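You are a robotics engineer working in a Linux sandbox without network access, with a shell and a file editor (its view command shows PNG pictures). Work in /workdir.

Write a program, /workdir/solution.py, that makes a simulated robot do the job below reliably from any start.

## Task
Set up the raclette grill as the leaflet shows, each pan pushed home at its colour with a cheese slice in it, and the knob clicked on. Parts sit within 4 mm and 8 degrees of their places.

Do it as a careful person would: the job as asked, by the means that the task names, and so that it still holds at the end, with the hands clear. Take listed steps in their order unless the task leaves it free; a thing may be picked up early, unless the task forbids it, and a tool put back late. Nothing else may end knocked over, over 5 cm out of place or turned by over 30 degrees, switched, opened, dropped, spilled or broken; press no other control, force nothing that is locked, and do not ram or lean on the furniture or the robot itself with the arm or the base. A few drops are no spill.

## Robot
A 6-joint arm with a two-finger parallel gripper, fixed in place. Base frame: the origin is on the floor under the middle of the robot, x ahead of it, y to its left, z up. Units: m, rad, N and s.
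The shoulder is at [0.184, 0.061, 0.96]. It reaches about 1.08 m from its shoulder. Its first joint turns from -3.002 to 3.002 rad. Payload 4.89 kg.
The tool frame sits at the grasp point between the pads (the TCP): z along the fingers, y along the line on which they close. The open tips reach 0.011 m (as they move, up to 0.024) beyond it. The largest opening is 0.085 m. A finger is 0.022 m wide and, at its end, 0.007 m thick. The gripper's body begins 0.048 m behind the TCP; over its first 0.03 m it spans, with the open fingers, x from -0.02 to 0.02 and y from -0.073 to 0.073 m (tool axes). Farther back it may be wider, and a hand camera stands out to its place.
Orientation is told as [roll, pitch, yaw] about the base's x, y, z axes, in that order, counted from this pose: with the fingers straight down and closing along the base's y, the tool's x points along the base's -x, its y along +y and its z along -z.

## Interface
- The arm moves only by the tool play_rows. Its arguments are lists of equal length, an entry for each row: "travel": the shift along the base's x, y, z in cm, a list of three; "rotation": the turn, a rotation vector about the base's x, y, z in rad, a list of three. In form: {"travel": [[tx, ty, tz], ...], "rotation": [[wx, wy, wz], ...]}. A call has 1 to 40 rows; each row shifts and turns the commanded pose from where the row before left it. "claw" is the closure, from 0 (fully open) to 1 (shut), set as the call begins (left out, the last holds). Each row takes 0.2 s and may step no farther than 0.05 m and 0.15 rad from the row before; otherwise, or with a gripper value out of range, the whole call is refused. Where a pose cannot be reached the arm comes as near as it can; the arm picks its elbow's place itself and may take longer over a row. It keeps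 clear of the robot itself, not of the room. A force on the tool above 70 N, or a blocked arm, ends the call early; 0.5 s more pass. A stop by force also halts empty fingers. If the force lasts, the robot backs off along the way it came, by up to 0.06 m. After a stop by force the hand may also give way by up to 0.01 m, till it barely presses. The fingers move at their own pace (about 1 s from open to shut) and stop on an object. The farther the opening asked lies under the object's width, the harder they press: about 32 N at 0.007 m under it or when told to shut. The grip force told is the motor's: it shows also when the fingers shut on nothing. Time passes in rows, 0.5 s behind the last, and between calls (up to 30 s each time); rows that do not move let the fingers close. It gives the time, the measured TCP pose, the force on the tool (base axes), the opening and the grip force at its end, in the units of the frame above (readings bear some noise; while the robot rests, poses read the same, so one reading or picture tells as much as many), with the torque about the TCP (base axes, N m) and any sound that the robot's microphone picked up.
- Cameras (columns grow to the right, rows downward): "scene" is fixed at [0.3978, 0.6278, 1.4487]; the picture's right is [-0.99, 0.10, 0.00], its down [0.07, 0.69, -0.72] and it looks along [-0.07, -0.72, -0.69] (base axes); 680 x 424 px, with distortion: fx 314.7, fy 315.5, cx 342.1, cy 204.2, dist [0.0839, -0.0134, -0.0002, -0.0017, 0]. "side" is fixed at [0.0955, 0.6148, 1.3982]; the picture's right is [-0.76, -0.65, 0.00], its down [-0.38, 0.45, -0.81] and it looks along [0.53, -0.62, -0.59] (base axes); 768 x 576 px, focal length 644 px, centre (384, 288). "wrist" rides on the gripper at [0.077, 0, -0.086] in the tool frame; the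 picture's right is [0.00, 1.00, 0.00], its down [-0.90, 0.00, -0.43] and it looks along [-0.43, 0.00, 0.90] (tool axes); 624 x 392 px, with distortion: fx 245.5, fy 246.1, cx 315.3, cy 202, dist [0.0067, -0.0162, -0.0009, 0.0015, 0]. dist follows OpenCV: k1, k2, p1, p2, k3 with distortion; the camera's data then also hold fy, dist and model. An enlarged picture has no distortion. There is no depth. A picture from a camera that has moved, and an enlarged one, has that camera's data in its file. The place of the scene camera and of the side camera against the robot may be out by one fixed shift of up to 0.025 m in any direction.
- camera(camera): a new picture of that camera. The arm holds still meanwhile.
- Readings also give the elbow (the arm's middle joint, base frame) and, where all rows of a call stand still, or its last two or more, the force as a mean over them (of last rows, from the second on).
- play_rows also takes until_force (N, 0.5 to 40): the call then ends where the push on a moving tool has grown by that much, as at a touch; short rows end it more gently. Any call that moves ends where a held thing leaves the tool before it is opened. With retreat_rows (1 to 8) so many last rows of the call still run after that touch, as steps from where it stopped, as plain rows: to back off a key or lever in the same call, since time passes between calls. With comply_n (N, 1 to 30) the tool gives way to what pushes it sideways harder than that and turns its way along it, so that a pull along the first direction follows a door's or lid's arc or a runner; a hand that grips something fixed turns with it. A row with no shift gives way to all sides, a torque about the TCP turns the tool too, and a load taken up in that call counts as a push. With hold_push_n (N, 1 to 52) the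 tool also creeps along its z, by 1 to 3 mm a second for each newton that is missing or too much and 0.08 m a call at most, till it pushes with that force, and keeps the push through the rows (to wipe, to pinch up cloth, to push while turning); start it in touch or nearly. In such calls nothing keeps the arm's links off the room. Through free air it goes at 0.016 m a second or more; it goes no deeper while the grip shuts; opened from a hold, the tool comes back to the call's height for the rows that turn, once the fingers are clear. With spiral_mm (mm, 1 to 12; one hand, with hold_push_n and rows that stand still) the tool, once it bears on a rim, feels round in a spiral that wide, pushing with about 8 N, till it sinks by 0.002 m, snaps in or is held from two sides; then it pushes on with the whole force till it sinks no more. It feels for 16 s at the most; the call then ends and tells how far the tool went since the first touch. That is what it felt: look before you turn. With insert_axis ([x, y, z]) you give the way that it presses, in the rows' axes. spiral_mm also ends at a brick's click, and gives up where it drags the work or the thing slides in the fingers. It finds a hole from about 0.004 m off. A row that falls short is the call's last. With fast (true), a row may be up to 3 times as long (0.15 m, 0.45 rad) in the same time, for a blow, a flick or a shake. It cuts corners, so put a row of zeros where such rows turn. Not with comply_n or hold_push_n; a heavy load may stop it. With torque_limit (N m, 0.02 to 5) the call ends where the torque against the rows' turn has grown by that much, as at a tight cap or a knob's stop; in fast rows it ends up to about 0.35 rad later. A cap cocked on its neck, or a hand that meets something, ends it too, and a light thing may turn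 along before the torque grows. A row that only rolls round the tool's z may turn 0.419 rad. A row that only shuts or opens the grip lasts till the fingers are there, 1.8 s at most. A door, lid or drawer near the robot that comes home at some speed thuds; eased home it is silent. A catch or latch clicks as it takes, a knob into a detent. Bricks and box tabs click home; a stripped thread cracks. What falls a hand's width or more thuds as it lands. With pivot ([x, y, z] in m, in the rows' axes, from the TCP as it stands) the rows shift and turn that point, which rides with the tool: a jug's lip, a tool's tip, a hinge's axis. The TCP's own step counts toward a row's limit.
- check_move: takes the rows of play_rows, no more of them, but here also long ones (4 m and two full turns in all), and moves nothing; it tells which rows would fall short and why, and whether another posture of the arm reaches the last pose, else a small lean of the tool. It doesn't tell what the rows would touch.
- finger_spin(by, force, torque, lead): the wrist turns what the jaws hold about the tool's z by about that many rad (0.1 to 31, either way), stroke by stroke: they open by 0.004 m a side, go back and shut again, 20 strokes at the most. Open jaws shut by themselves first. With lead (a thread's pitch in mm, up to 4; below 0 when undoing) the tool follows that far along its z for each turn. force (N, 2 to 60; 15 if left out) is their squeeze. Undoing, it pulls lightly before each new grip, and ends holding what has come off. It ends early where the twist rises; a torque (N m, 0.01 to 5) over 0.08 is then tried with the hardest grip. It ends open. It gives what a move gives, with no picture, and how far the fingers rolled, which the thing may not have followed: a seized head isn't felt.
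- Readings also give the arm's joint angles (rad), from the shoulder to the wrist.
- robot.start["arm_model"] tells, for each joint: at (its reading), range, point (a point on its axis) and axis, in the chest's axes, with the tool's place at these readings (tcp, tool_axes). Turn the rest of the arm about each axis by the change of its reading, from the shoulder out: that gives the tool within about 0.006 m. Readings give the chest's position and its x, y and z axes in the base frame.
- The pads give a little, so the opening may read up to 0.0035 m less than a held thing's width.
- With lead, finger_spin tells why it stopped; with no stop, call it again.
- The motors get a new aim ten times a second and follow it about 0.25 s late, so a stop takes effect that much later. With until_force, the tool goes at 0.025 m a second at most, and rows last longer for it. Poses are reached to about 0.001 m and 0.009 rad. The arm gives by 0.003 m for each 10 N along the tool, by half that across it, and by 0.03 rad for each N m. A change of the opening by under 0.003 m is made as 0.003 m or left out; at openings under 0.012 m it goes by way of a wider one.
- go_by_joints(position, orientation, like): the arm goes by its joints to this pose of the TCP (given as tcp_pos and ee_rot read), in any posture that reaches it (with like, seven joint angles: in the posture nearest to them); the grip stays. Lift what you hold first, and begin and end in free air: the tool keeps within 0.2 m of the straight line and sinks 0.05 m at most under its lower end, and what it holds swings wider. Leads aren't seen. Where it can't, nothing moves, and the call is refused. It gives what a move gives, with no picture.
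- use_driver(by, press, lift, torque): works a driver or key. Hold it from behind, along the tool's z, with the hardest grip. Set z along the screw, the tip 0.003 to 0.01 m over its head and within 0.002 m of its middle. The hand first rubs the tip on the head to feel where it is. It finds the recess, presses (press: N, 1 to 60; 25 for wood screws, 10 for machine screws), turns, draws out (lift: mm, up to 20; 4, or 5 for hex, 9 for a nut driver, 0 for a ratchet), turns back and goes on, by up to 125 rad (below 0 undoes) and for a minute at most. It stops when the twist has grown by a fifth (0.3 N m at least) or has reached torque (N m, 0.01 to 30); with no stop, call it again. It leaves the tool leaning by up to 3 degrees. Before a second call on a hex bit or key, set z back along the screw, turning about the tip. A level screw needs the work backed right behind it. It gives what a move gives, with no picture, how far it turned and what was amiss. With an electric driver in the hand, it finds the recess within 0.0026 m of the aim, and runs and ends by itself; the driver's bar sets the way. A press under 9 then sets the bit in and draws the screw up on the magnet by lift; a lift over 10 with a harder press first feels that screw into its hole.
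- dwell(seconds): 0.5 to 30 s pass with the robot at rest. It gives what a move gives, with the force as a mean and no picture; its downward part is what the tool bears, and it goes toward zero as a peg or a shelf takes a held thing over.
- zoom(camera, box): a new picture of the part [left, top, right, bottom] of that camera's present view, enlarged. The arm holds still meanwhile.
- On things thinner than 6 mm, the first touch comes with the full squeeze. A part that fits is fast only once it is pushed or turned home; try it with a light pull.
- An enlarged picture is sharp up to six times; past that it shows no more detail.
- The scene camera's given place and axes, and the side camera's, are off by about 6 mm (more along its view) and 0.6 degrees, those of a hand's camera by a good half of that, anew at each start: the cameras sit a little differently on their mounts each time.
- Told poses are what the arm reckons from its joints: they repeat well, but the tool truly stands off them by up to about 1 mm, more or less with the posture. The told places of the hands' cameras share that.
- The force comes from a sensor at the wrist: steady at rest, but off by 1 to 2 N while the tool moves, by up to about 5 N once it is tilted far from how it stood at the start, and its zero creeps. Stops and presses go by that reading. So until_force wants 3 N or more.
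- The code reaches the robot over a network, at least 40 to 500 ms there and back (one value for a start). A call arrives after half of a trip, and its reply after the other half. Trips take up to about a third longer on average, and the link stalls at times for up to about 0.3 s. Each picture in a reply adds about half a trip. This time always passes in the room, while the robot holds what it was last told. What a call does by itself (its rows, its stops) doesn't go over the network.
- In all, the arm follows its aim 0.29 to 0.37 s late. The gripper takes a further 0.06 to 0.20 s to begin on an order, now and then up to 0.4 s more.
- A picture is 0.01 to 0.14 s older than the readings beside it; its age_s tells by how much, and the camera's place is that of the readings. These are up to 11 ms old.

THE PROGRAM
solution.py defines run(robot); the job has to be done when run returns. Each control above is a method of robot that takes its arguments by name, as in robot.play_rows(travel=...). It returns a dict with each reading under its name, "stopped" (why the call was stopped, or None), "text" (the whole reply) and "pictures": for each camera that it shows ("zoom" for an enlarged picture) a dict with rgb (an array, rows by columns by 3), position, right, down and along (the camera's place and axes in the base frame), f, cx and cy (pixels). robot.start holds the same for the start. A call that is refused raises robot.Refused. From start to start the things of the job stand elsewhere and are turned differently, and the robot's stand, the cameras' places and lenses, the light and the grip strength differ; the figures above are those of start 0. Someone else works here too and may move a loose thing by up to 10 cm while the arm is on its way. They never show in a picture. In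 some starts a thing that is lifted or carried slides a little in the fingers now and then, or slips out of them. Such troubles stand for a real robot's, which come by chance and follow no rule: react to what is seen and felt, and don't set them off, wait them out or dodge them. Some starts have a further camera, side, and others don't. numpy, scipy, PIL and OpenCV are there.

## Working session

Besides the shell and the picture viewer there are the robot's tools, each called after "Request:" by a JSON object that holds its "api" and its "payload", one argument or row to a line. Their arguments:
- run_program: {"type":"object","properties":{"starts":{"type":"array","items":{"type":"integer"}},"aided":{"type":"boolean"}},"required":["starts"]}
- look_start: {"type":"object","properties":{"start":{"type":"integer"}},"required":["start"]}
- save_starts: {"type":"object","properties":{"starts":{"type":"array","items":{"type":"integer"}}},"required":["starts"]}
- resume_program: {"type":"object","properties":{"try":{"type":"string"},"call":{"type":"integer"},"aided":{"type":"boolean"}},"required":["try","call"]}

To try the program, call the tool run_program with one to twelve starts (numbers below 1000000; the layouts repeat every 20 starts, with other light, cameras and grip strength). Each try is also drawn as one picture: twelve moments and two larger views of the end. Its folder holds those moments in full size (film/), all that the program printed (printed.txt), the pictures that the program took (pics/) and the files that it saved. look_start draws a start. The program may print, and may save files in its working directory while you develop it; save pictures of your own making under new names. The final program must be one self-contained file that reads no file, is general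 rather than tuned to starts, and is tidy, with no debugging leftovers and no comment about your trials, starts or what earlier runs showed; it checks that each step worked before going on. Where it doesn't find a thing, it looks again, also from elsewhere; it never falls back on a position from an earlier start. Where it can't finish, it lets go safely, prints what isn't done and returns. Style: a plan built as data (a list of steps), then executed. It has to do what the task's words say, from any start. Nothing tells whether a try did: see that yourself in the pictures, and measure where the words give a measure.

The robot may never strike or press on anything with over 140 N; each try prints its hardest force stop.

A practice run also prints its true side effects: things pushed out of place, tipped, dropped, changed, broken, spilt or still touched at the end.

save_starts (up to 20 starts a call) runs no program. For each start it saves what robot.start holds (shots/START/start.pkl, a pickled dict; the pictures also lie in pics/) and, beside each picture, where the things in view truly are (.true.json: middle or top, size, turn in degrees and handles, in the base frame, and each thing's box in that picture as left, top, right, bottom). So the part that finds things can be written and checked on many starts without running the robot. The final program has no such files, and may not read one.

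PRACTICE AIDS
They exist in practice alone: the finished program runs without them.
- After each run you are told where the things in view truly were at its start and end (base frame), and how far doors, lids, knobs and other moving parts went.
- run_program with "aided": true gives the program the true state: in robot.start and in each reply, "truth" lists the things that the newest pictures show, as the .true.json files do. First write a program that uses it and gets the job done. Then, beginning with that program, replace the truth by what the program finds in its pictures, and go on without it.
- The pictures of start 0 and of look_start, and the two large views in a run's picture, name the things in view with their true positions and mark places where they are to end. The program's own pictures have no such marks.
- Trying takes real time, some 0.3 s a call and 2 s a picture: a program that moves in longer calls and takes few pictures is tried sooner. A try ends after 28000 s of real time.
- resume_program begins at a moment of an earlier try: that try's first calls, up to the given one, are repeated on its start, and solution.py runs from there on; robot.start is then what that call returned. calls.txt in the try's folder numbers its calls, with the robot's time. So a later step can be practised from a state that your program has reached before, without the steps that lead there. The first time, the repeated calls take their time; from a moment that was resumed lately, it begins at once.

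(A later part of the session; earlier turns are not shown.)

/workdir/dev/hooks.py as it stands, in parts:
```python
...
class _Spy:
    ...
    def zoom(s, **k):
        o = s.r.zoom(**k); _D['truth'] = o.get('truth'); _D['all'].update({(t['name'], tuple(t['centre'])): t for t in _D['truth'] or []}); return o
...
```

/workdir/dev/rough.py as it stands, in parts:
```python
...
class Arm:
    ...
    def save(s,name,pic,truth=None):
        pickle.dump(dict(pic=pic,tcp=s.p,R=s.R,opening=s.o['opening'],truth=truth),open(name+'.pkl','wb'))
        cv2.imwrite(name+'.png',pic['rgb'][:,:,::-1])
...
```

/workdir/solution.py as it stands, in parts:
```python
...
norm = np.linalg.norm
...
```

View /workdir/runs/039_start191/film.png

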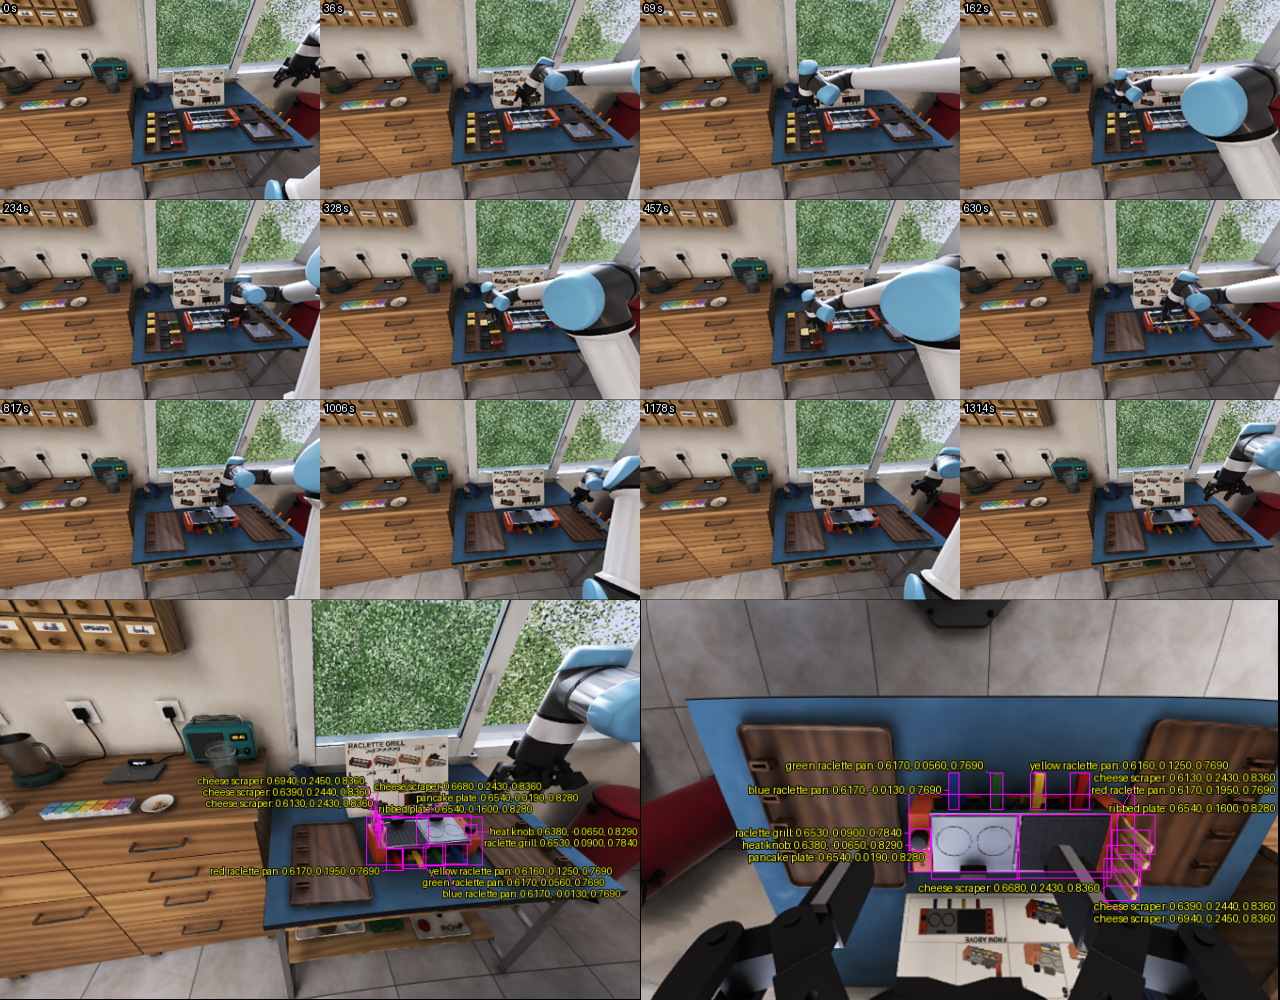

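View /workdir/v/leaf.png

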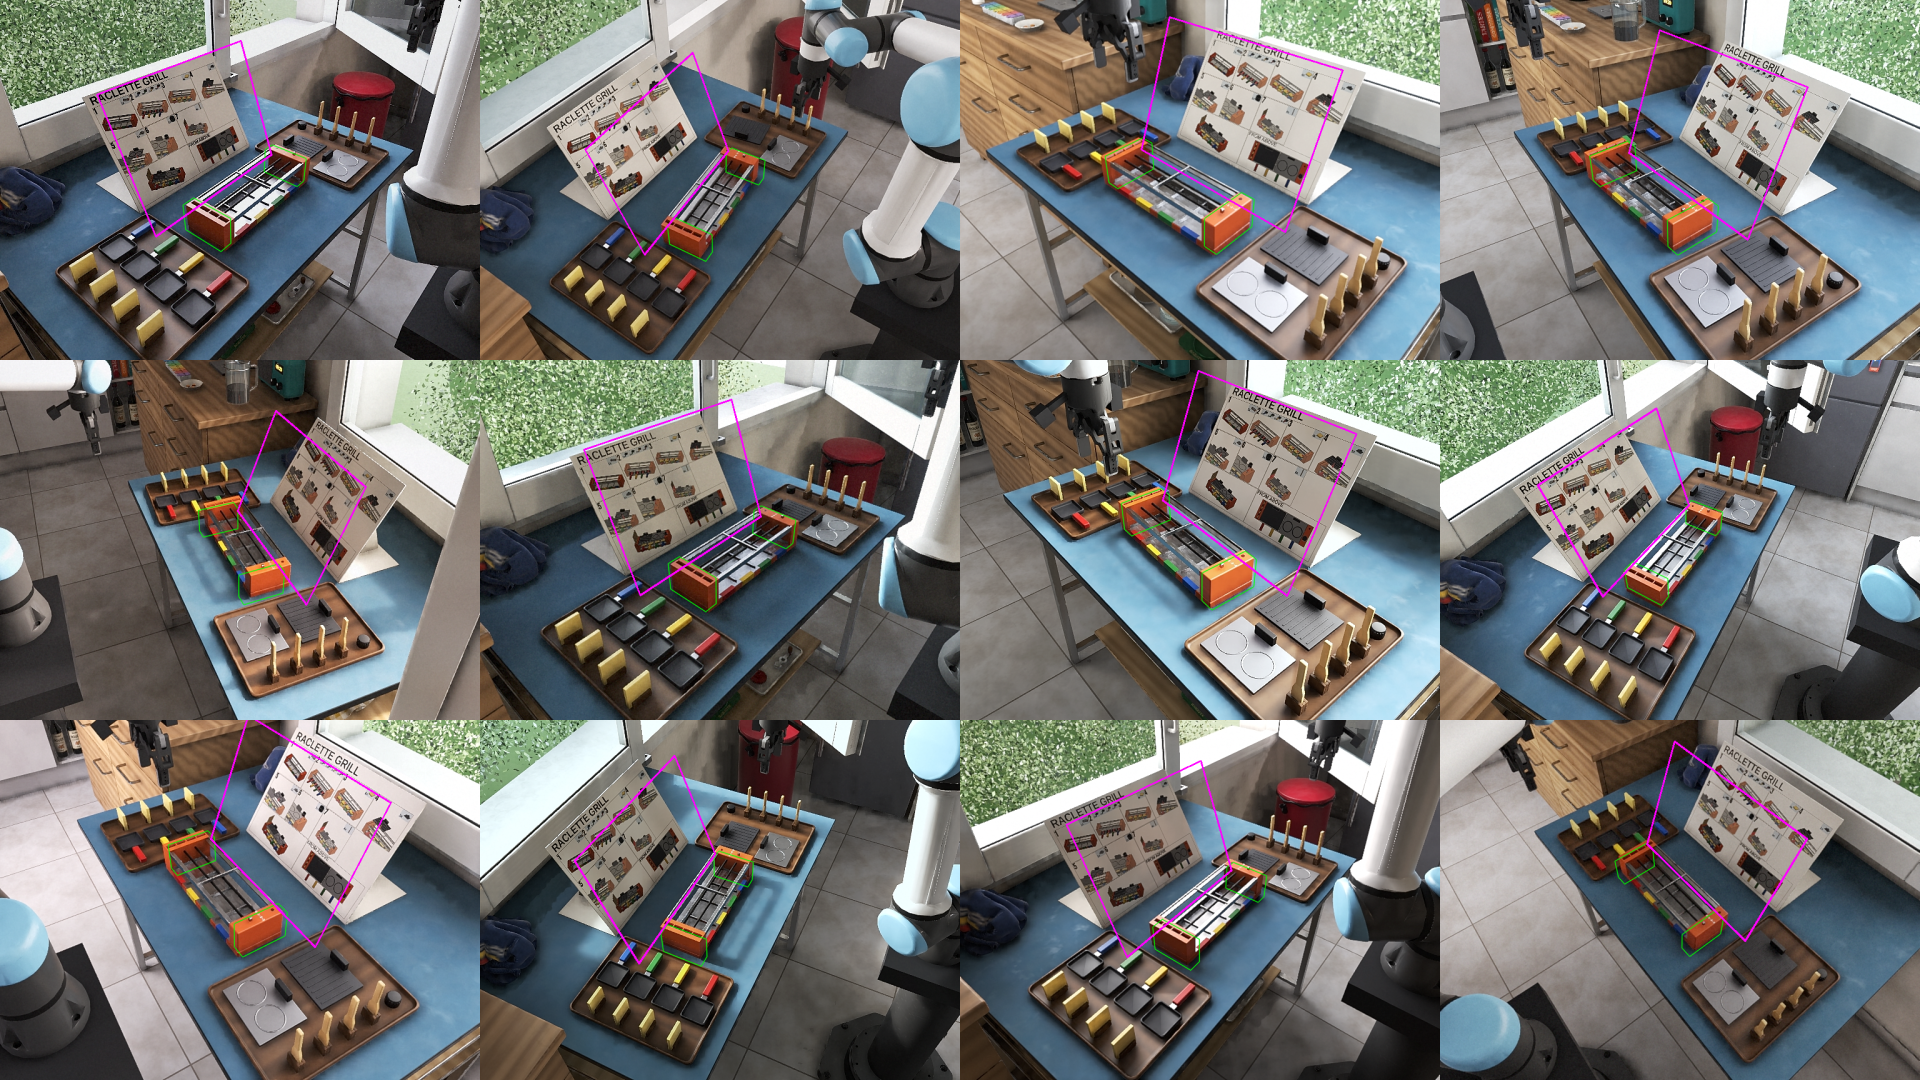

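```bash
cd /workdir && cat src/70_job.py
```

```text
# ---------------------------------------------------------------- the job

TRIES = (5, 9)  # for each step: before the next is taken up, and in all
HOVER = 70
SOFT_SQUEEZE = 4.5
DRAG_POINTS = (56, 31, 81, 11, 101)  # along a scraper, from its middle outward
PLAINEST_FIRST = ("pan", "pancake plate", "ribbed plate", "slice", "scraper", "knob")  # the order of finding


@dataclass(eq=False)
class Step:
    """Bring the part to its seat on the base."""
    words: str
    part: Part
    base: Part
    seat: np.ndarray
    look_first: bool = False  # the base can't be seen once the part is in hand
    aside: bool = False       # the seat is only a place from which to grip the part anew
    tries: int = 0
    tried: dict = field(default_factory=dict)  # the grasp and ending of each try

    @property
    def kind(self):
        return self.part.kind.aside if self.aside else self.part.kind

    @property
    def goal(self):
        return self.base.pose @ self.seat

    @property
    def errors(self):
        return [inv(self.goal) @ self.part.pose @ twin for twin in self.part.kind.twins]

    @property
    def done(self):
        """Whether the part was seen at its seat. Once more can't well be done, what the task allows is good enough."""
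        if self.part.doubtful or not (self.part.known and self.base.known):
            return False
        strict = self.tries < TRIES[0] and self.base.base is None
        distance, angle = self.kind.tolerance if strict else np.maximum(self.kind.tolerance, ALLOWED)
        return any(norm(spot(error)) < distance and norm(turn_of(error)) < angle and slant(error[:3, 2]) < ALLOWED[1]
                   for error in self.errors)

    @property
    def under_way(self):
        """Whether the part lies in its lane or pan, so that it only has to be slid to its seat."""
        return any((abs(spot(error)) < self.kind.leeway).all() and norm(turn_of(error)) < 15 for error in self.errors)


def lane_colours(views, grill):
    """The colours of the tabs before the lanes, from the slot end on."""
    def likeness(colour, x):
        tab = moved(grill, [(x + dx, y, z) for dx in (-12, 0, 12) for y, z in ((-56, 13), (-53, 20))])
        return sum(sample(view.map(colour), view.project(tab)).sum() for view in views)

    return max(itertools.permutations(PAN_COLOURS), key=lambda order: sum(map(likeness, order, LANES)))


def make_plan(grill, colours):
    """The leaflet's steps. The heating rods bar the way to a pan that is home, so each gets its slice first."""
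    plan = []
    for colour, x in reversed(list(zip(colours, LANES))):
        part = Part(f"{colour} pan", pan_kind(colour))
        plan += [Step(f"lay a slice in the {part.name}", Part("cheese slice", SLICE_KIND), part, shift(0, BOWL, 4)),
                 Step(f"push the {part.name} home", part, grill, shift(x, -BOWL, 20), look_first=True)]
    for name, shape, side in (("ribbed plate", RIBBED, -1), ("pancake plate", PANCAKE, 1)):
        plan += [Step(f"set the {name} on", Part(name, plate_kind(shape, side)), grill, shift(69 * side, 0, 74))]
    plan += [Step("click the knob on", Part("knob", KNOB_KIND), grill, shift(*SHAFT, 79))]
    return plan + [Step(f"stand scraper {n} in its slot", Part("scraper", SCRAPER_KIND), grill, shift(*slot, 40) @ turn(z=90))
                   for n, slot in enumerate(SLOTS, 1)]


def approach(pick):
    """The way down to a grip, a little askew so that it is not at the very limit of the arm's reach."""
    return [shift(5, 0, HOVER) @ pick, shift(-5) @ pick]


class Worker:
    def __init__(self, scene):
        self.scene, self.arm = scene, scene.arm
        self.part, self.grasp, self.origin = None, None, None  # what was gripped last, how, and where
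        self.unladen, self.arm.still_holds = 0, self.holds

    def room(self, grasp, pick, obstacles):
        """How much wider than the part the fingers can come down on it, if they can at all."""
        descent = [shift(z=z) @ pick for z in (0, 15, 30, 50)]
        for spare in (16, 7):
            if clear(self.arm.body(grasp.width + spare), descent, obstacles, 0.2):
                return spare if clear(wrist(pick), [SAME], obstacles, 0) else None
        return None

    def choose(self, step, pose):
        """The best way, if any, to grip the part that is clear and well in reach both at the pose and at its seat."""
        arm, part, kind, sliding = self.arm, step.part, step.kind, step.under_way
        here, there = self.scene.obstacles(), self.scene.obstacles([part, *self.scene.riders(part)])
        earlier, options = [choice for number, choice in step.tried.items() if number < step.tries], []
        for (rank, grasp), twin, ending in itertools.product(enumerate(kind.grasps), kind.twins, kind.endings):
            pick, put = pose @ twin @ grasp.tool, step.goal @ shift(y=-grasp.short) @ ending @ grasp.tool
            if strain(pick) + strain(put) < np.inf and not (sliding and grasp.short):
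                swing = abs(bearing(pick)[3] - bearing(put)[3])
                repeats = sum(1 + (ending is ended) for used, ended in earlier if grasp is used)
                cost = 30 * rank + 20 * repeats + strain(pick) + strain(put) + 2 * ending[2, 3] + swing / 20
                options.append((cost, grasp, twin, ending, pick, put))
        for _, grasp, twin, ending, pick, put in sorted(options, key=lambda option: option[0]):
            entry = step.goal @ shift(*kind.entry) @ ending @ grasp.tool
            way = [shift(z=HOVER) @ pick, shift(5, 0, 20) @ entry, shift(-5) @ entry, at_height(entry, put[2, 3])]
            if ((spare := self.room(grasp, pick, here))
                    and clear(arm.body(grasp.width + 6), [put], there, 0.2) and clear(wrist(put), [SAME], there, 0)
                    and (sliding or clear(arm.body(grasp.width), [entry], there, 3))
                    and arm.reaches([*approach(pick), *([] if sliding else way), put])):
                return grasp, twin, ending, spare
        return None

    def detours(self, step):
        """Steps that lay the part on a free spot of a tray, where it can be gripped for its seat."""
        part, obstacles = step.part, self.scene.obstacles([step.part])
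        for y, pose, rest in itertools.product((0, 50, -50), self.scene.trays, part.kind.aside.rests):
            tray = Part("tray", TRAY_KIND)
            tray.set(pose)
            aside = replace(step, base=tray, seat=shift(0, y, 6) @ rest, aside=True)
            if clear(part.kind.shape, [shift(z=7) @ aside.goal], obstacles, 6) and self.choose(step, aside.goal):
                yield aside

    def take(self, step):
        """Grips the part where it lies, and tells how it is to end."""
        arm, scene, part, kind = self.arm, self.scene, step.part, step.kind
        arm.grip(85)
        for _ in range(3):
            if not (choice := self.choose(step, part.pose)):
                raise Trouble(f"there is no way to grip the {part.name}")
            grasp, twin, ending, spare = choice
            step.tried[step.tries] = grasp, ending
            expected, part.doubtful = part.pose, True
            scene.travel(*[shift(z=HOVER + more) @ part.pose @ twin @ grasp.tool for more in (0, 40)])
            if not scene.refit(part, [arm.view(part.surround(12))], NEARLY):
                raise Trouble(f"the {part.name} is not where it was")
            if apart(kind.shape, expected, part.pose) < 3:
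                break
            part.doubtful = False
        part.set(part.pose @ twin, part.base)
        part.doubtful = True
        pick, self.unladen = part.pose @ grasp.tool, arm.burden
        arm.grip(grasp.width + spare)
        arm.move(shift(z=35) @ pick)
        if not self.ease([(shift(z=4) @ pick, Leg(SAME, 5)), (pick, Leg(SAME, 2, 4, 2.5))]):
            raise Trouble(f"the fingers met something beside the {part.name}")
        arm.grip(grasp.width - SOFT_SQUEEZE if kind.soft else 0)
        self.part, self.grasp, self.origin = part, grasp, part.pose
        if not self.gripping():
            raise Trouble(f"the fingers missed the {part.name}")
        off = inv(arm.pose) @ pick
        part.set(arm.pose @ shift(*spot(off) * (1, 0, 1)) @ turn(y=turn_of(off)[1]) @ inv(grasp.tool), arm)
        for rider in scene.riders(part):
            rider.doubtful = True
        return ending

    def lift(self, part):
        """Lifts the part a little, makes sure by its weight that nothing comes along, and takes it out."""
        arm, kind = self.arm, part.kind
        free = arm.move(shift(z=8) @ arm.pose, stride=3, guard=8)
        arm.rest()
        if not free or arm.burden - self.unladen > kind.weight + 1.5:
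            raise Trouble(f"the {part.name} is stuck")
        part.laid_out = False
        out = shift(z=kind.lift - 8) @ part.pose
        if kind.way_home and not clear(kind.shape, [out], solids([(GRILL, self.scene.grill.pose)]), 1):
            out = part.pose @ shift(y=-kind.leeway[1])
        if not arm.move(out @ inv(part.local), stride=5, guard=8):
            raise Trouble(f"the {part.name} is caught")

    def ease(self, legs):
        """Goes along (tool pose, leg) pairs and tells whether it came to the end; if not, it backs out."""
        lack, trail = np.zeros(3), []
        for target, leg in legs:
            trail.append(self.arm.pose)
            touched = not self.arm.move(shift(*lack) @ target, stride=leg.stride, guard=leg.guard)
            short = spot(self.arm.pose) - spot(target) - lack
            if short[2] > leg.rise or touched and norm(short) > leg.slack:
                self.arm.move(*reversed(trail), stride=5, guard=10)
                return False
            if touched:  # the later legs start from where the touch came
                way = spot(target) + lack - spot(trail[-1])
                lack += way * (way @ short) / (way @ way)
        return True

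    def gripping(self):
        """Whether the fingers stand as they would on the part. Soft cheese gives way to any opening."""
        self.arm.rest()
        excess = self.arm.opening - self.grasp.width
        return excess < 2 and (excess > -4 or self.part.kind.soft)

    def holds(self):
        """Whether the part is still in the fingers. For cheese a picture tells, and also how it has slid."""
        arm, part = self.arm, self.part
        if part is None or part.base is not arm or not self.gripping():
            return False
        return not part.kind.soft or self.scene.refit(part, [arm.view(part.surround(12))], *SLID, frame=arm.pads, credit=10)

    def carry(self, step):
        """Takes the part up, lines it up by picture, eases it in and lets it go."""
        arm, scene, part, kind = self.arm, self.scene, step.part, step.kind
        ending = self.take(step)
        self.lift(part)

        def tool(offset):
            return step.goal @ offset @ ending @ inv(part.local)

        legs = [*kind.way_in, *([] if self.grasp.short else kind.way_home)]
        for nudge in [SAME, SAME, *kind.nudges]:
            scene.travel(tool(shift(*kind.entry)))
            if not self.holds():
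                raise Trouble(f"the {part.name} is no longer in the fingers")
            if not scene.refit(step.base, [arm.view(patch(spot(step.goal), 80, 80))], STEADY, NEARLY, credit=20):
                raise Trouble(f"the {step.base.name} is not where it was")
            entry = tool(nudge @ shift(*kind.entry))
            arm.move(entry, stride=10)
            if self.ease([(tool(nudge @ leg.end), leg) for leg in legs]):
                if not kind.clicks or arm.click():
                    return self.leave(step)
                if not arm.move(entry, stride=5, guard=8):
                    raise Trouble(f"the {part.name} is caught")
        raise Trouble(f"the {part.name} does not go in")

    def slide(self, step):
        """Slides a pan home that lies in its lane."""
        self.take(step)
        if not self.ease([(step.goal @ leg.end @ inv(step.part.local), leg) for leg in step.part.kind.way_home]):
            raise Trouble(f"the {step.part.name} does not go home")
        self.leave(step)

    def touches(self, point, leans=(0,), across=(0,)):
        """Tool poses with the shut fingertips on a flat part, just above the point in it."""
        yaws = heading(self.scene.grill.pose) + np.arange(90, 450, 45)
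        return [stance(*point + (0, 0, 4 + abs(lean) / 7), yaw, 0, lean) @ shift(x, 0, -fingertip(0))
                for lean, x, yaw in itertools.product(leans, across, yaws)]

    def drag(self, part, way, places):
        """Drags a flat part along the way under a light touch of the fingertips, at one of the tool poses."""
        arm = self.arm
        arm.grip(0)
        self.scene.travel(*[shift(z=25) @ touch for touch in places])
        arm.rest()
        unladen, part.doubtful = arm.burden, True
        arm.move(shift(z=-23.5) @ arm.pose, stride=2, guard=3)
        for _ in range(16):
            arm.move(shift(z=-0.4) @ arm.pose)
            arm.rest()
            if unladen - arm.burden > 2:
                break
        arm.move(shift(*way) @ arm.pose, stride=np.clip(norm(way) / 20, 1, 4), guard=5)
        arm.move(shift(z=25) @ arm.pose, stride=5)
        part.set(shift(*way) @ part.pose, part.base)

    def centre(self, step):
        """Drags a slice to the middle of its pan."""
        part = step.part
        self.drag(part, (moved(step.goal, (0, 0, 4)) - part.middle) * (1, 1, 0), self.touches(part.middle))
        part.set(step.goal, step.base)

    def drags(self, part):
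        """Ways to drag a long part to where it can be gripped: as a whole, or else only the end that is to be gripped."""
        scene, obstacles = self.scene, self.scene.obstacles([part])
        for length, angle in itertools.product((20, 40, 70, 120), range(0, 360, 45)):
            way = moved(turn(z=heading(scene.grill.pose) + angle), (length, 0, 0))
            shifts = [shift(*way * share) for share in np.linspace(0, 1, length // 10 + 1)]
            picks = [(grasp, shifts[-1] @ part.pose @ twin @ grasp.tool)
                     for grasp, twin in itertools.product(part.kind.aside.grasps, part.kind.twins)]
            grasp = next((grasp for grasp, pick in picks if strain(pick) < np.inf and self.room(grasp, pick, obstacles)
                          and self.arm.reaches(approach(pick))), None)
            if grasp and scene.over_table(part.middle + way, 40):
                whole = clear(part.kind.shape, [shift(z=4) @ each @ part.pose for each in shifts], obstacles, -2.5)
                for z in DRAG_POINTS if whole else grasp.tip[2:]:
                    places = [touch for touch in self.touches(moved(part.pose, (0, 0, z)), (0, 12, -12), (0, 6, -6))
                              if clear(self.arm.body(0), [each @ touch for each in shifts], obstacles, 1)]
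                    if places:
                        yield way, places
                        break

    def free(self, step):
        """Drags a part that lies too close beside something out into the open, each time in another way."""
        drags = list(itertools.islice(self.drags(step.part), 3))
        if not drags:
            raise Trouble(f"there is no way to grip the {step.part.name}")
        self.drag(step.part, *drags[step.tries % len(drags)])

    def leave(self, step):
        step.part.set(step.goal @ shift(y=-self.grasp.short), step.base)
        self.release()

    def release(self):
        self.arm.grip(self.arm.opening + 12)
        self.arm.move(shift(z=35) @ self.arm.pose, stride=10)

    def let_go(self, step):
        """After a mishap, sets what is still held back where it came from, or else straight down."""
        arm, part = self.arm, self.part
        if self.holds():
            rest = self.origin @ inv(part.local)
            try:
                if norm(spot(arm.pose) - spot(rest)) > part.kind.lift + 1:
                    self.scene.travel(shift(z=part.kind.lift) @ rest)
            except Trouble:
                rest = shift(z=self.scene.table[2, 3] - part.surround(0)[:, 2].min()) @ arm.pose
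            with suppress(Trouble):
                if not any(self.ease([(nudge @ rest, Leg(SAME, 2, 3, 6))]) for nudge in [SAME, *NUDGES]):
                    arm.move(rest, stride=2, guard=3)
        if part is not None and part.base is arm:
            self.settle(step)
        with suppress(Trouble):
            self.release()

    def settle(self, step):
        """Supposes that a part which has left the fingers lies straight below: at its seat, at its origin, or lost."""
        part = step.part
        for pose, base in ((self.origin, None), (step.goal, step.base)):
            if norm((spot(part.pose) - spot(pose))[:2]) < 15 and not part.laid_out:
                return part.set(pose, base)
        part.set(shift(z=self.scene.table[2, 3] - part.surround(0)[:, 2].min()) @ part.pose)
        self.scene.lose(part)

    def advance(self, step):
        """Makes the move that brings the part nearer to its seat."""
        part = step.part
        if step.under_way:
            return self.centre(step) if part.kind.soft else self.slide(step)
        if not part.kind.aside or self.choose(step, part.pose):
            return self.carry(step)
        for aside in itertools.islice(self.detours(step), 6):
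            if self.choose(aside, part.pose):
                return self.carry(aside)
        return self.free(step)

    def attempt(self, step):
        """One try at a step: makes sure of where things are, moves the part if need be, and checks it."""
        scene, part = self.scene, step.part
        step.base.doubtful |= step.look_first
        try:
            for thing in (scene.grill, step.base, part):
                scene.locate(thing)
            if not step.done:
                self.advance(step)
                scene.locate(part)
        except Trouble as trouble:
            print(f"To {step.words}: {trouble}.")
            self.let_go(step)
            step.base.doubtful = True
        step.tries += 1

    def carry_out(self, plan, tries):
        while step := next((step for step in plan if not step.done and step.tries < tries), None):
            self.attempt(step)


def run(robot):
    scene = Scene(Arm(robot))
    try:
        plan = make_plan(scene.grill, lane_colours(scene.survey(), scene.grill.pose))
        scene.parts = [step.part for name in PLAINEST_FIRST for step in plan if step.part.name.endswith(name)]
        scene.take_stock()
    except Trouble as trouble:
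        print(f"Nothing is done: {trouble}.")
        return
    worker = Worker(scene)
    worker.carry_out(plan, TRIES[0])
    with suppress(Trouble):
        scene.inspect()
    worker.carry_out(plan, TRIES[1])
    with suppress(Trouble):
        scene.travel(*[stance(500, y, scene.table[2, 3] + 330, 0) for y in (0, -200)])
    for step in plan:
        if not step.done:
            print(f"Not done: {step.words}.")
```

```bash
cd /workdir && ls runs | head -30; ls runs/001*/pics runs/002*/pics runs/003*/pics 2>/dev/null | head -80; ls pics | head; cat src/50_kinds.py
```

```text
002_start0
003_start0
004_start0
005_start1
006_start1
007_start12
007_start3
007_start4
007_start7
008_start10
008_start15
008_start18
008_start5
009_start0
010_start0
011_start0
012_start1
012_start2
012_start3
012_start4
012_start5
012_start6
013_start0
014_start0
015_start0
016_start0
017_start0
017_start6
018_start1
018_start11
runs/002_start0/pics:
000_scene.json
000_scene.png
000_side.json
000_side.png
000_wrist.json
000_wrist.png
002_wrist.json
002_wrist.png
005_wrist.json
005_wrist.png
006_zoom.json
006_zoom.png
007_zoom.json
007_zoom.png
008_zoom.json
008_zoom.png
009_zoom.json
009_zoom.png
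010_zoom.json
010_zoom.png
011_zoom.json
011_zoom.png
012_zoom.json
012_zoom.png
013_zoom.json
013_zoom.png
014_zoom.json
014_zoom.png
015_zoom.json
015_zoom.png

runs/003_start0/pics:
000_scene.json
000_scene.png
000_side.json
000_side.png
000_wrist.json
000_wrist.png
004_zoom.json
004_zoom.png
005_zoom.json
005_zoom.png
006_zoom.json
006_zoom.png
007_zoom.json
007_zoom.png
008_zoom.json
008_zoom.png
009_zoom.json
009_zoom.png
011_wrist.json
011_wrist.png
012_wrist.json
012_wrist.png
013_zoom.json
013_zoom.png
014_zoom.json
014_zoom.png
015_zoom.json
015_zoom.png
016_zoom.json
016_zoom.png
019_wrist.json
019_wrist.png
021_wrist.json
021_wrist.png
023_wrist.json
023_wrist.png
026_wrist.json
026_wrist.png
028_wrist.json
028_wrist.png
032_wrist.json
032_wrist.png
033_zoom.json
033_zoom.png
034_zoom.json
034_zoom.png
038_wrist.json
# ---------------------------------------------------------------- how each kind of part is handled

SAME = np.eye(4)
NUDGES = tuple(shift(x, y) for x, y in ((2, 0), (-2, 0), (0, 2), (0, -2)))
ALLOWED = (3.6, 7)  # a little inside the 4 mm and 8 degrees that the task allows

# How far a pose may be out, along and about x, y and z.
STEADY = (1, 1, 0.02, 0.02, 0.02, 0.4)
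NEARLY = (4, 4, 0.1, 0.02, 0.02, 1)
LEVEL = (8, 8, 0.5, 0.02, 0.02, 20)
SEATED = (3, 3, 2, 2, 2, 2.5)
TILTED = (8, 8, 8, 15, 15, 15)
TUMBLED = (8, 8, 8, 12, 12, 4)
SLID = [(1, 0.7, 1.5, 0.02, 2, 0.02), (1, 0.7, 5, 0.02, 10, 0.02)]  # down and round between pads that close along y


def spun(pose, step, span=360):
    return [turn(z=angle) @ pose for angle in np.arange(0, span, step)]


@dataclass
class Grasp:
    """The fingertips' place in the part's frame, and the part's width between them."""
    tip: tuple
    spin: float
    lean: float
    width: float
    short: float = 0  # how far before its seat the part has to be let go, lest the hand meet the grill

    @property
    def tool(self):
        return stance(*self.tip, self.spin, 0, self.lean) @ shift(z=-fingertip(self.width))


@dataclass
class Leg:
    """A guarded stretch of the way in. A touch within slack of its end counts as getting there."""
    end: np.ndarray
    stride: float
    guard: float = 4
    slack: float = 1
    rise: float = np.inf  # held up by more than this at the end, the part rides on an edge


@dataclass
class Kind:
    shape: list
    rests: list                # poses on level ground as it is laid out
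    least_support: float
    strays: list = ()          # further poses on level ground, once it has fallen or been moved
    tilted: tuple = TILTED     # how far it may lie off those poses, where it has come to rest on something
    twins: list = (SAME,)      # turns that leave it looking the same
    near_twins: list = ()      # turns that leave it looking much the same
    grasps: list = ()          # the best first
    endings: list = (SAME,)    # poses against its seat at which it may be let go
    entry: tuple = (0, 0, 45)  # where it is lined up, from that ending
    nudges: list = NUDGES      # where it is tried next, if it does not go in
    way_in: list = ()
    way_home: list = ()        # the rest of the way, along a lane in which it can also be gripped anew
    leeway: tuple = (0, 0, 0)  # from how far off its seat it is slid there instead of lifted
    tolerance: tuple = ALLOWED
    weight: float = 0.3
    lift: float = 30
    soft: bool = False
    clicks: bool = False
    holder: list = ()
    grain: float = 3           # the step in which it is searched for
    aside: "Kind" = None       # how it is laid on a tray, where it lies so that it can't be gripped for its seat


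ON_A_PAN = shift(z=17)


def pan_kind(colour):
    """A pan is set down in the mouth of its lane and slid home between the pointed dividers."""
    return Kind(
        pan(colour), spun(SAME, 10), 0.48, strays=spun(ON_A_PAN, 10),
        grasps=[Grasp((0, y, z + higher), 90, lean, 16, short) for higher in (0, 5)
                for z, short, leans in ((5, 0, (14, 0, -15)), (7.5, 32, (25, 32))) for y in (-55, -35) for lean in leans],
        entry=(0, -102, 28),
        way_in=[Leg(shift(0, -79, 28), 3, 3), Leg(shift(0, -79, 0), 2, 5, 27), Leg(shift(0, -32, 1), 4, 6)],
        way_home=[Leg(shift(0, -5, 1), 4, 6), Leg(shift(0, 0, 0.5), 1, 4, 5)],
        leeway=(6, 100, 3), tolerance=(2.5, 3), weight=1.4)


def plate_kind(shape, side):
    """A plate is set down on its outer back corner, slid until it touches the end wall, pushed back, and levelled."""
    def tipped(x, y, z, outward, backward):
        corner = np.array([67 * side, 52, 0])
        return shift(x * side, y, z) @ shift(*corner) @ turn(-backward, outward * side) @ shift(*-corner)

    return Kind(
        shape, spun(SAME, 10), 0.42,
        grasps=[Grasp((0, 45, 11), spin, lean, 12) for lean in (0, 15, -15) for spin in (0, 180)],
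        way_in=[Leg(tipped(-4, -3, 12, 3.5, 4), 5), Leg(tipped(-4, -3, -3, 3.5, 4), 1.5, 3, 10),
                Leg(tipped(6, -3, -2.2, 3.5, 4), 0.7, 4, 9), Leg(tipped(5.7, -3, -2.2, 0, 4), 2, 12, 5, 1.3),
                Leg(tipped(5.4, 1.7, -2.2, 0, 4), 2, 12, 5), Leg(tipped(5.2, 1.2, -2.2, 0, 0), 2, 12, 5, 1.3)],
        tolerance=(3.6, 3), weight=2.7, grain=6)


ON_EDGE = shift(0, 4, 25) @ turn(x=90)
SLICE_KIND = Kind(
    SLICE, [turn(z=angle) @ ON_EDGE for angle in (75, 90, 105)], 0.48, strays=spun(SAME, 15, 90) + spun(ON_EDGE, 15, 180),
    twins=spun(SAME, 90) + spun(shift(z=8) @ turn(y=180), 90),
    grasps=[Grasp((0, 11, z), 90 * side, lean * side, 50) for z, lean in ((4, 60), (4.5, 25), (1.5, 0)) for side in (1, -1)],
    endings=spun(shift(0, -24.2, 1.5) @ turn(x=25) @ shift(0, 25, 0), 90), entry=(0, 0, 35),
    way_in=[Leg(shift(z=4), 5), Leg(SAME, 1.5, 3, 3)], leeway=(12, 12, 7), tolerance=(2.3, 7), soft=True, holder=SLICE_HOLDER)
KNOB_KIND = Kind(
    KNOB, [SAME], 0.38, twins=spun(SAME, 90),
    grasps=[Grasp((0, 0, z), spin, lean, 27.5) for z, lean in ((9, 0), (12, 20)) for spin in (0, 45)], endings=spun(SAME, 90),
    way_in=[Leg(shift(z=16), 5), Leg(shift(z=8), 1.5, 3, 8)], tolerance=(3.6, 90), clicks=True)
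LAID_FLAT = shift(0, 56, 3.6) @ turn(x=90)
LAID_EDGEWISE = shift(0, 56, 13.3) @ turn(x=93.7) @ turn(z=90)
PROPPED = [turn(x=15), turn(x=40), turn(x=65), turn(x=115) @ shift(z=-112)]
SCRAPER_KIND = Kind(
    SCRAPER, [turn(z=90)], 0.38, tilted=(8, 8, 8, 15, 2.5, 15),
    strays=spun(LAID_FLAT, 6) + spun(LAID_EDGEWISE, 6) + [pose for propped in PROPPED for pose in spun(propped, 12)],
    twins=spun(SAME, 180), near_twins=[turn(y=180), turn(z=90)], grasps=[Grasp((0, 0, 92), 0, 0, 7)] + [
        Grasp((x, y, z), spin + 90 * side, lean * side, width) for x, y, spin, width in ((0, 4, 0, 12), (1.5, 0, -90, 7))
        for z in (98, 75) for lean in (45, 40, 50) for side in (1, -1)],
    endings=spun(SAME, 180) + spun(shift(z=22), 180), entry=(0, 0, 55),
    nudges=[shift(side * x, side * y) for x, y in ((0, 6), (3, 0), (0, 12)) for side in (1, -1)],
    way_in=[Leg(shift(z=7), 3), Leg(shift(z=-0.7), 1.5, 3, 8)], lift=45, holder=SCRAPER_HOLDER)
SCRAPER_KIND.aside = replace(  # one that is taken up edgewise is let go askew, so that it topples flat
    SCRAPER_KIND, rests=spun(LAID_FLAT, 30), endings=[SAME, shift(y=7) @ turn(z=60), shift(y=7) @ turn(z=120)],
    grasps=[Grasp((0, y, z), 90 * side, lean * side, width) for y, lean in ((-1.5, 90), (1, 72), (1, 108), (3, 55), (3, 125))
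            for z, width in ((70, 12), (100, 12), (35, 20.4), (15, 20.4)) for side in (1, -1)]
    + [Grasp((-2, 0, z), 90 * side - 90, 90 * side, 7) for z in (70, 100) for side in (1, -1)],
    entry=(0, 45, 0), way_in=[Leg(shift(y=6), 5), Leg(SAME, 1.5, 3, 6)])
GRILL_KIND = Kind(GRILL, [turn(z=angle) for angle in range(-130, -49, 5)], 0.55, grain=8)
TRAY_KIND = Kind(TRAY, [turn(z=angle) for angle in range(-25, 26, 5)], 0.4, grain=8)


class Part:
    """A thing whose pose is kept against what bears it: the hand, the grill, a pan, or else the room."""

    def __init__(self, name, kind):
        self.name, self.kind, self.base, self.local = name, kind, None, None
        self.doubtful, self.laid_out, self.searches = True, True, 0

    @property
    def known(self):
        return self.local is not None and (not isinstance(self.base, Part) or self.base.known)

    @property
    def pose(self):
        return self.local if self.base is None else self.base.pose @ self.local

    @property
    def shape(self):
        """Soft cheese narrows to the opening of the fingers."""
        return cheese(self.base.opening) if self.kind.soft and isinstance(self.base, Arm) else self.kind.shape

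    @property
    def middle(self):
        points = np.vstack([solid.points for solid in self.kind.shape])
        return moved(self.pose, (points.min(axis=0) + points.max(axis=0)) / 2)

    def set(self, pose, base=None):
        self.base, self.local = base, pose if base is None else inv(base.pose) @ pose

    def rides(self, base):
        return self.base is base or isinstance(self.base, Part) and self.base.rides(base)

    def surround(self, margin):
        points = np.vstack([moved(self.pose, solid.points) for solid in self.kind.shape])
        return np.vstack([points + margin * step for step in np.r_[np.eye(3), -np.eye(3)]])
```

```bash
cd /workdir && python - <<'E'
from PIL import Image
import glob
fs=sorted(glob.glob('runs/003_start0/pics/*zoom.png'))[:10]
ims=[Image.open(f) for f in fs]
print([(f[-12:],i.size) for f,i in zip(fs,ims)])
W=480;H=360
m=Image.new('RGB',(W*4,H*3))
for k,i in enumerate(ims):
    j=i.copy(); j.thumbnail((W,H)); m.paste(j,((k%4)*W,(k//4)*H))
m.save('v/m.png')
E
```

```text
[('004_zoom.png', (624, 388)), ('005_zoom.png', (624, 388)), ('006_zoom.png', (624, 388)), ('007_zoom.png', (624, 388)), ('008_zoom.png', (624, 388)), ('009_zoom.png', (624, 388)), ('013_zoom.png', (624, 388)), ('014_zoom.png', (624, 388)), ('015_zoom.png', (624, 388)), ('016_zoom.png', (624, 388))]
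```

View /workdir/v/m.png

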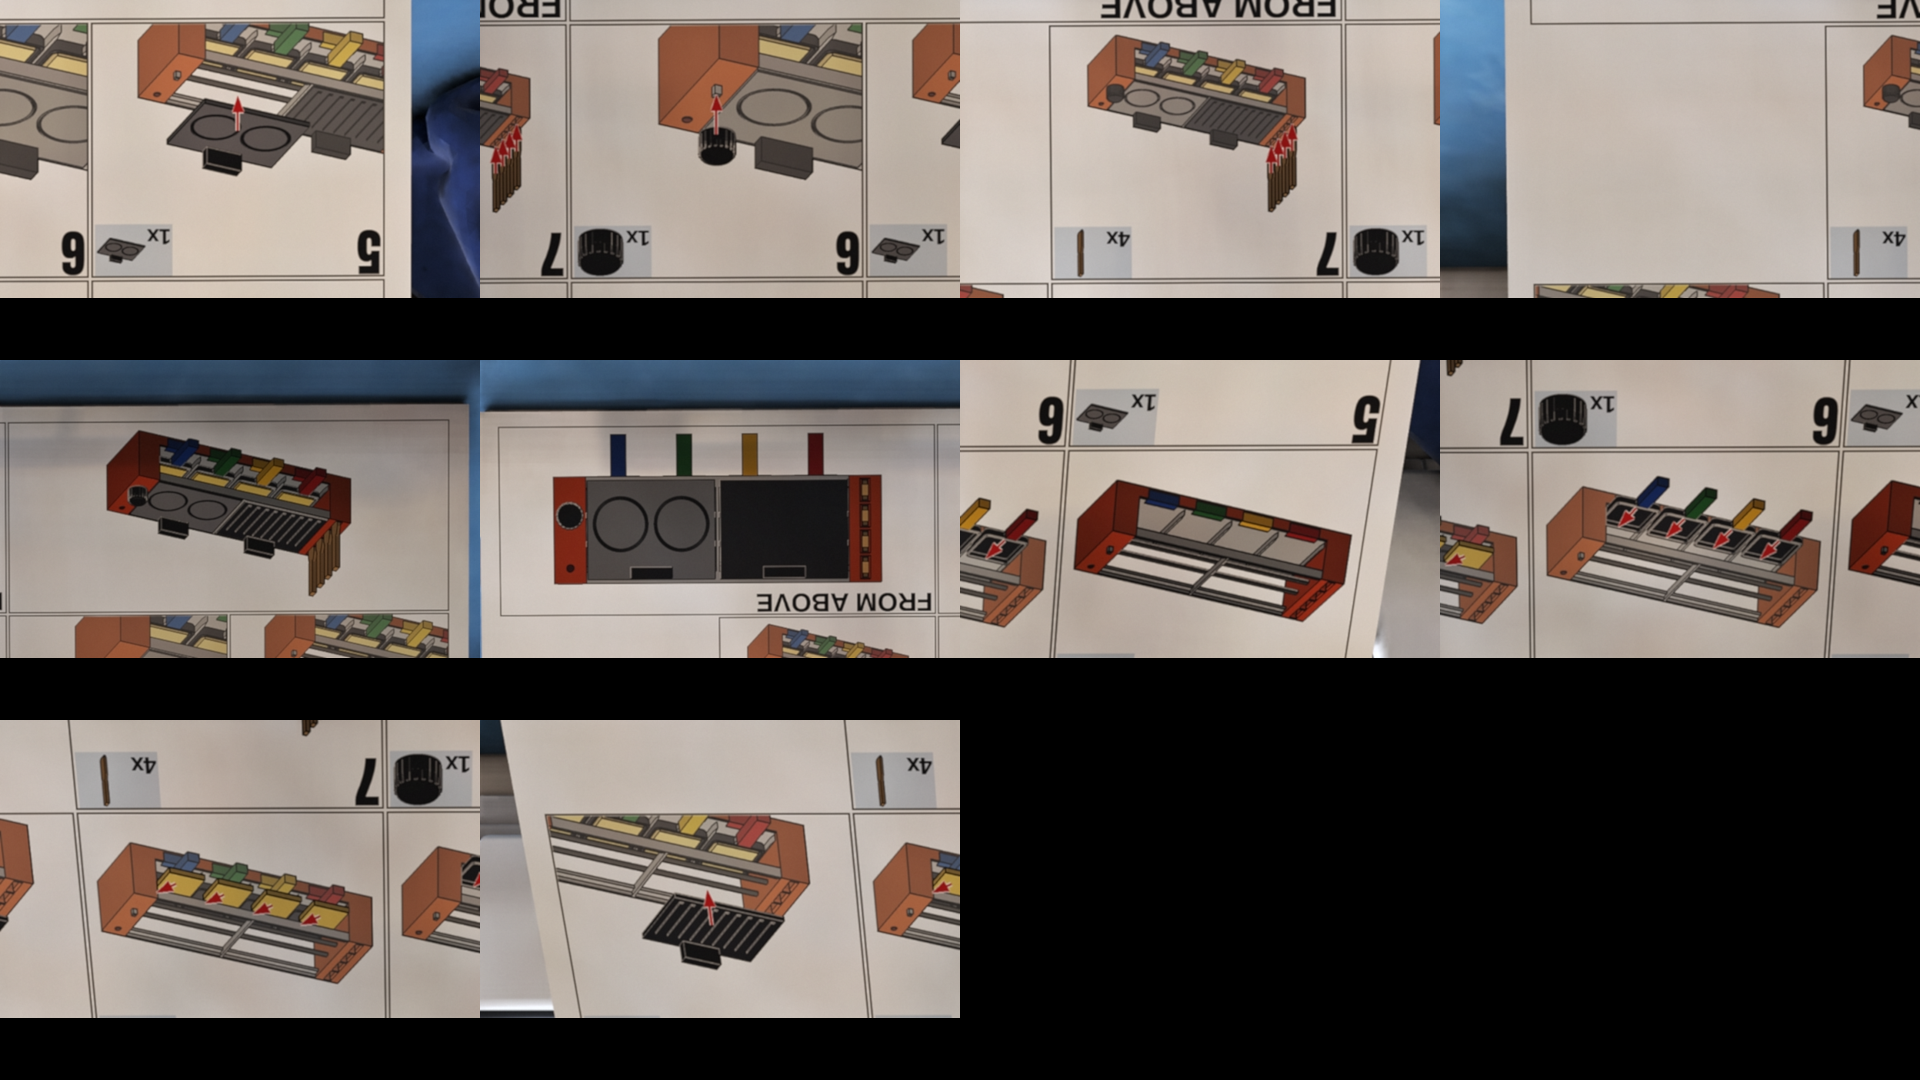

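```bash
cd /workdir && cat > dev/final039.py <<'E'
import numpy as np
# grill x y yaw | pans r y g b (x y yaw) | slices | ribbed, pancake | scrapers | knob ; mm, deg, as reported for run 039
D={
180:"597 -9 -89|559 94 -89 560 25 -89 563 -45 -89 564 -114 -89|599 -113 -178 593 95 -179 598 -45 -180 595 25 -90|596 61 -89 599 -79 -89|552 145 1 579 146 1 606 146 1 633 148 1|585 -164 0",
181:"468 44 -88|429 146 -88 431 77 -88 434 8 -88 437 -62 -88|471 -61 -178 464 147 -178 470 10 -178 466 78 -179|466 114 -88 471 -25 -88|420 198 2 447 199 2 474 199 2 501 201 2|459 -111 0",
182:"415 129 -91|383 234 -91 381 165 -91 379 96 -91 378 26 -91|413 25 179 419 235 -180 413 95 178 416 163 179|417 200 -91 415 59 -91|378 284 -1 405 284 -1 432 284 -1 459 284 -1|398 -25 0",
183:"503 40 -90|467 144 -90 468 75 -90 467 6 -90 467 -64 -90|501 -63 179 502 144 -90 502 6 -180 503 75 -180|504 110 -90 504 -30 -90|463 194 0 489 194 0 516 196 0 543 195 0|488 -115 0",
184:"617 47 -85|572 147 -85 578 79 -85 584 9 -85 591 -59 -85|627 -57 -85 607 151 -174 620 13 -173 613 82 -176|611 118 -85 624 -22 -85|562 197 5 589 202 5 615 204 5 642 204 5|616 -109 0",
185:"575 71 -89|536 175 -89 538 106 -89 538 37 -89 539 -33 -89|574 -33 -89 573 176 -178 574 38 -179 574 107 -179|574 142 -89 577 1 -89|531 224 1 558 225 1 585 227 1 613 228 1|562 -84 0",
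186:"676 43 -89|639 147 -89 639 77 -89 641 9 -89 642 -60 -89|677 -60 91 673 147 -89 676 9 -89 675 77 -177|675 114 -89 678 -27 -89|633 197 1 659 198 1 686 199 1 713 200 1|664 -112 0",
187:"553 190 -90|518 294 -90 516 225 -90 517 156 -90 517 87 -90|553 87 -90 553 294 179 553 157 -180 551 224 179|554 260 -90 554 119 -90|512 345 0 539 345 0 567 344 0 594 344 0|538 35 0",
188:"551 196 -84|505 296 -84 512 227 -84 519 159 -84 527 90 -84|562 94 95 540 300 -173 555 163 -175 547 232 -174|544 266 -84 559 127 -84|494 346 6 521 349 6 548 352 6 575 356 6|553 40 0",
189:"503 40 -90|467 145 -90 466 75 -90 466 6 -90 466 -63 -90|500 -63 179 502 144 -179 501 7 180 500 77 -180|504 110 -90 504 -30 -90|464 194 0 489 194 0 517 194 0 543 196 0|488 -115 0",
190:"581 44 -91|547 148 -90 545 78 -91 545 9 -90 545 -59 -90|580 -59 -180 582 147 180 580 9 -179 581 76 179|583 114 -91 581 -27 -91|543 200 -1 569 198 -1 596 198 -1 624 197 -1|565 -111 0",
191:"653 90 -90|617 195 -90 616 125 -90 617 56 -90 617 -13 -90|652 -13 -90 652 194 179 652 56 -179 652 125 -180|654 160 -90 654 19 -90|613 243 0 639 244 -1 668 243 0 694 245 0|638 -65 0"}
L=[-103.5,-34.5,34.5,103.5]
nom=[[(x,-35.3) for x in L],[(x,0) for x in L],[(-69,0),(69,0)],[(-155,y) for y in(-40.5,-13.5,13.5,40.5)],[(155,-14.8)]]
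for s,t in D.items():
    g,*G=[np.array(p.split(),float).reshape(-1,3) for p in t.split('|')]; g=g[0]
    def loc(P,a):
        c,n=np.cos(np.radians(a)),np.sin(np.radians(a)); return (P[:,:2]-g[:2])@np.array([[c,-n],[n,c]])
    # the yaw is told in whole degrees: refine it within +-0.5 from the knob and scrapers, which the grill locates
    a=min(g[2]+np.linspace(-.5,.5,21),key=lambda a:((loc(G[3],a)-nom[3])**2).sum()+4*((loc(G[4],a)-nom[4])**2).sum())
    out=[]
    for k,(P,N) in enumerate(zip(G,nom)):
        l=loc(P,a)
        if k==1: l=l[np.argsort(l[:,0])]
        per=90 if k==1 else 360 if k in(0,2) else 180
        ang=abs((P[:,2]-a-(90 if k==3 else 0)+per/2)%per-per/2).max() if k<4 else 0
        out.append(f"{np.linalg.norm(l-N,axis=1).max():.1f}mm/{ang:.0f}d")
    print(s,dict(zip("pan slice plate scraper knob".split(),out)))
E
python dev/final039.py; for d in runs/039_*; do echo $d: $(cat $d/printed.txt | tr '\n' '|') $(grep -c . $d/calls.txt); done; head -5 runs/039_start191/calls.txt; cmp solution.py runs/039_start191/solution.py && echo same
```

```text
180 {'pan': '1.0mm/0d', 'slice': '1.6mm/1d', 'plate': '1.2mm/0d', 'scraper': '1.4mm/0d', 'knob': '0.9mm/0d'}
181 {'pan': '1.1mm/0d', 'slice': '2.1mm/1d', 'plate': '1.4mm/0d', 'scraper': '1.3mm/0d', 'knob': '1.0mm/0d'}
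182 {'pan': '1.6mm/0d', 'slice': '3.3mm/1d', 'plate': '2.1mm/0d', 'scraper': '1.0mm/0d', 'knob': '0.9mm/0d'}
183 {'pan': '0.9mm/0d', 'slice': '2.1mm/1d', 'plate': '1.5mm/0d', 'scraper': '1.2mm/0d', 'knob': '0.3mm/0d'}
184 {'pan': '1.1mm/0d', 'slice': '1.0mm/2d', 'plate': '2.3mm/0d', 'scraper': '1.9mm/0d', 'knob': '0.7mm/0d'}
185 {'pan': '2.5mm/0d', 'slice': '2.8mm/1d', 'plate': '2.0mm/0d', 'scraper': '1.6mm/0d', 'knob': '0.8mm/0d'}
186 {'pan': '1.4mm/0d', 'slice': '1.2mm/2d', 'plate': '2.1mm/0d', 'scraper': '1.3mm/0d', 'knob': '0.4mm/0d'}
187 {'pan': '1.8mm/0d', 'slice': '2.1mm/1d', 'plate': '2.3mm/0d', 'scraper': '1.1mm/0d', 'knob': '0.1mm/0d'}
188 {'pan': '1.2mm/0d', 'slice': '1.7mm/1d', 'plate': '1.5mm/0d', 'scraper': '1.6mm/0d', 'knob': '0.3mm/0d'}
189 {'pan': '1.8mm/0d', 'slice': '3.9mm/1d', 'plate': '1.5mm/0d', 'scraper': '1.7mm/0d', 'knob': '0.1mm/0d'}
190 {'pan': '1.4mm/1d', 'slice': '2.5mm/2d', 'plate': '2.1mm/0d', 'scraper': '1.8mm/0d', 'knob': '0.5mm/0d'}
191 {'pan': '1.8mm/0d', 'slice': '1.3mm/1d', 'plate': '2.3mm/0d', 'scraper': '2.3mm/1d', 'knob': '0.1mm/0d'}
runs/039_start180: To lay a slice in the yellow pan: it slipped out of the fingers.|To set the ribbed plate on: it slipped out of the fingers.| 718
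runs/039_start181: 632
runs/039_start182: To set the pancake plate on: it slipped out of the fingers.| 759
runs/039_start183: To lay a slice in the red pan: the red pan is not where it was.| 706
runs/039_start184: 634
runs/039_start185: 658
runs/039_start186: To lay a slice in the red pan: it slipped out of the fingers.| 674
runs/039_start187: 633
runs/039_start188: 634
runs/039_start189: 632
runs/039_start190: 630
runs/039_start191: To set the ribbed plate on: it slipped out of the fingers.|To set the pancake plate on: the pancake plate does not go in.| 775
1 2.5 s play_rows
2 3.9 s dwell
3 4.0 s zoom
4 4.5 s check_move
5 7.2 s play_rows
same
```

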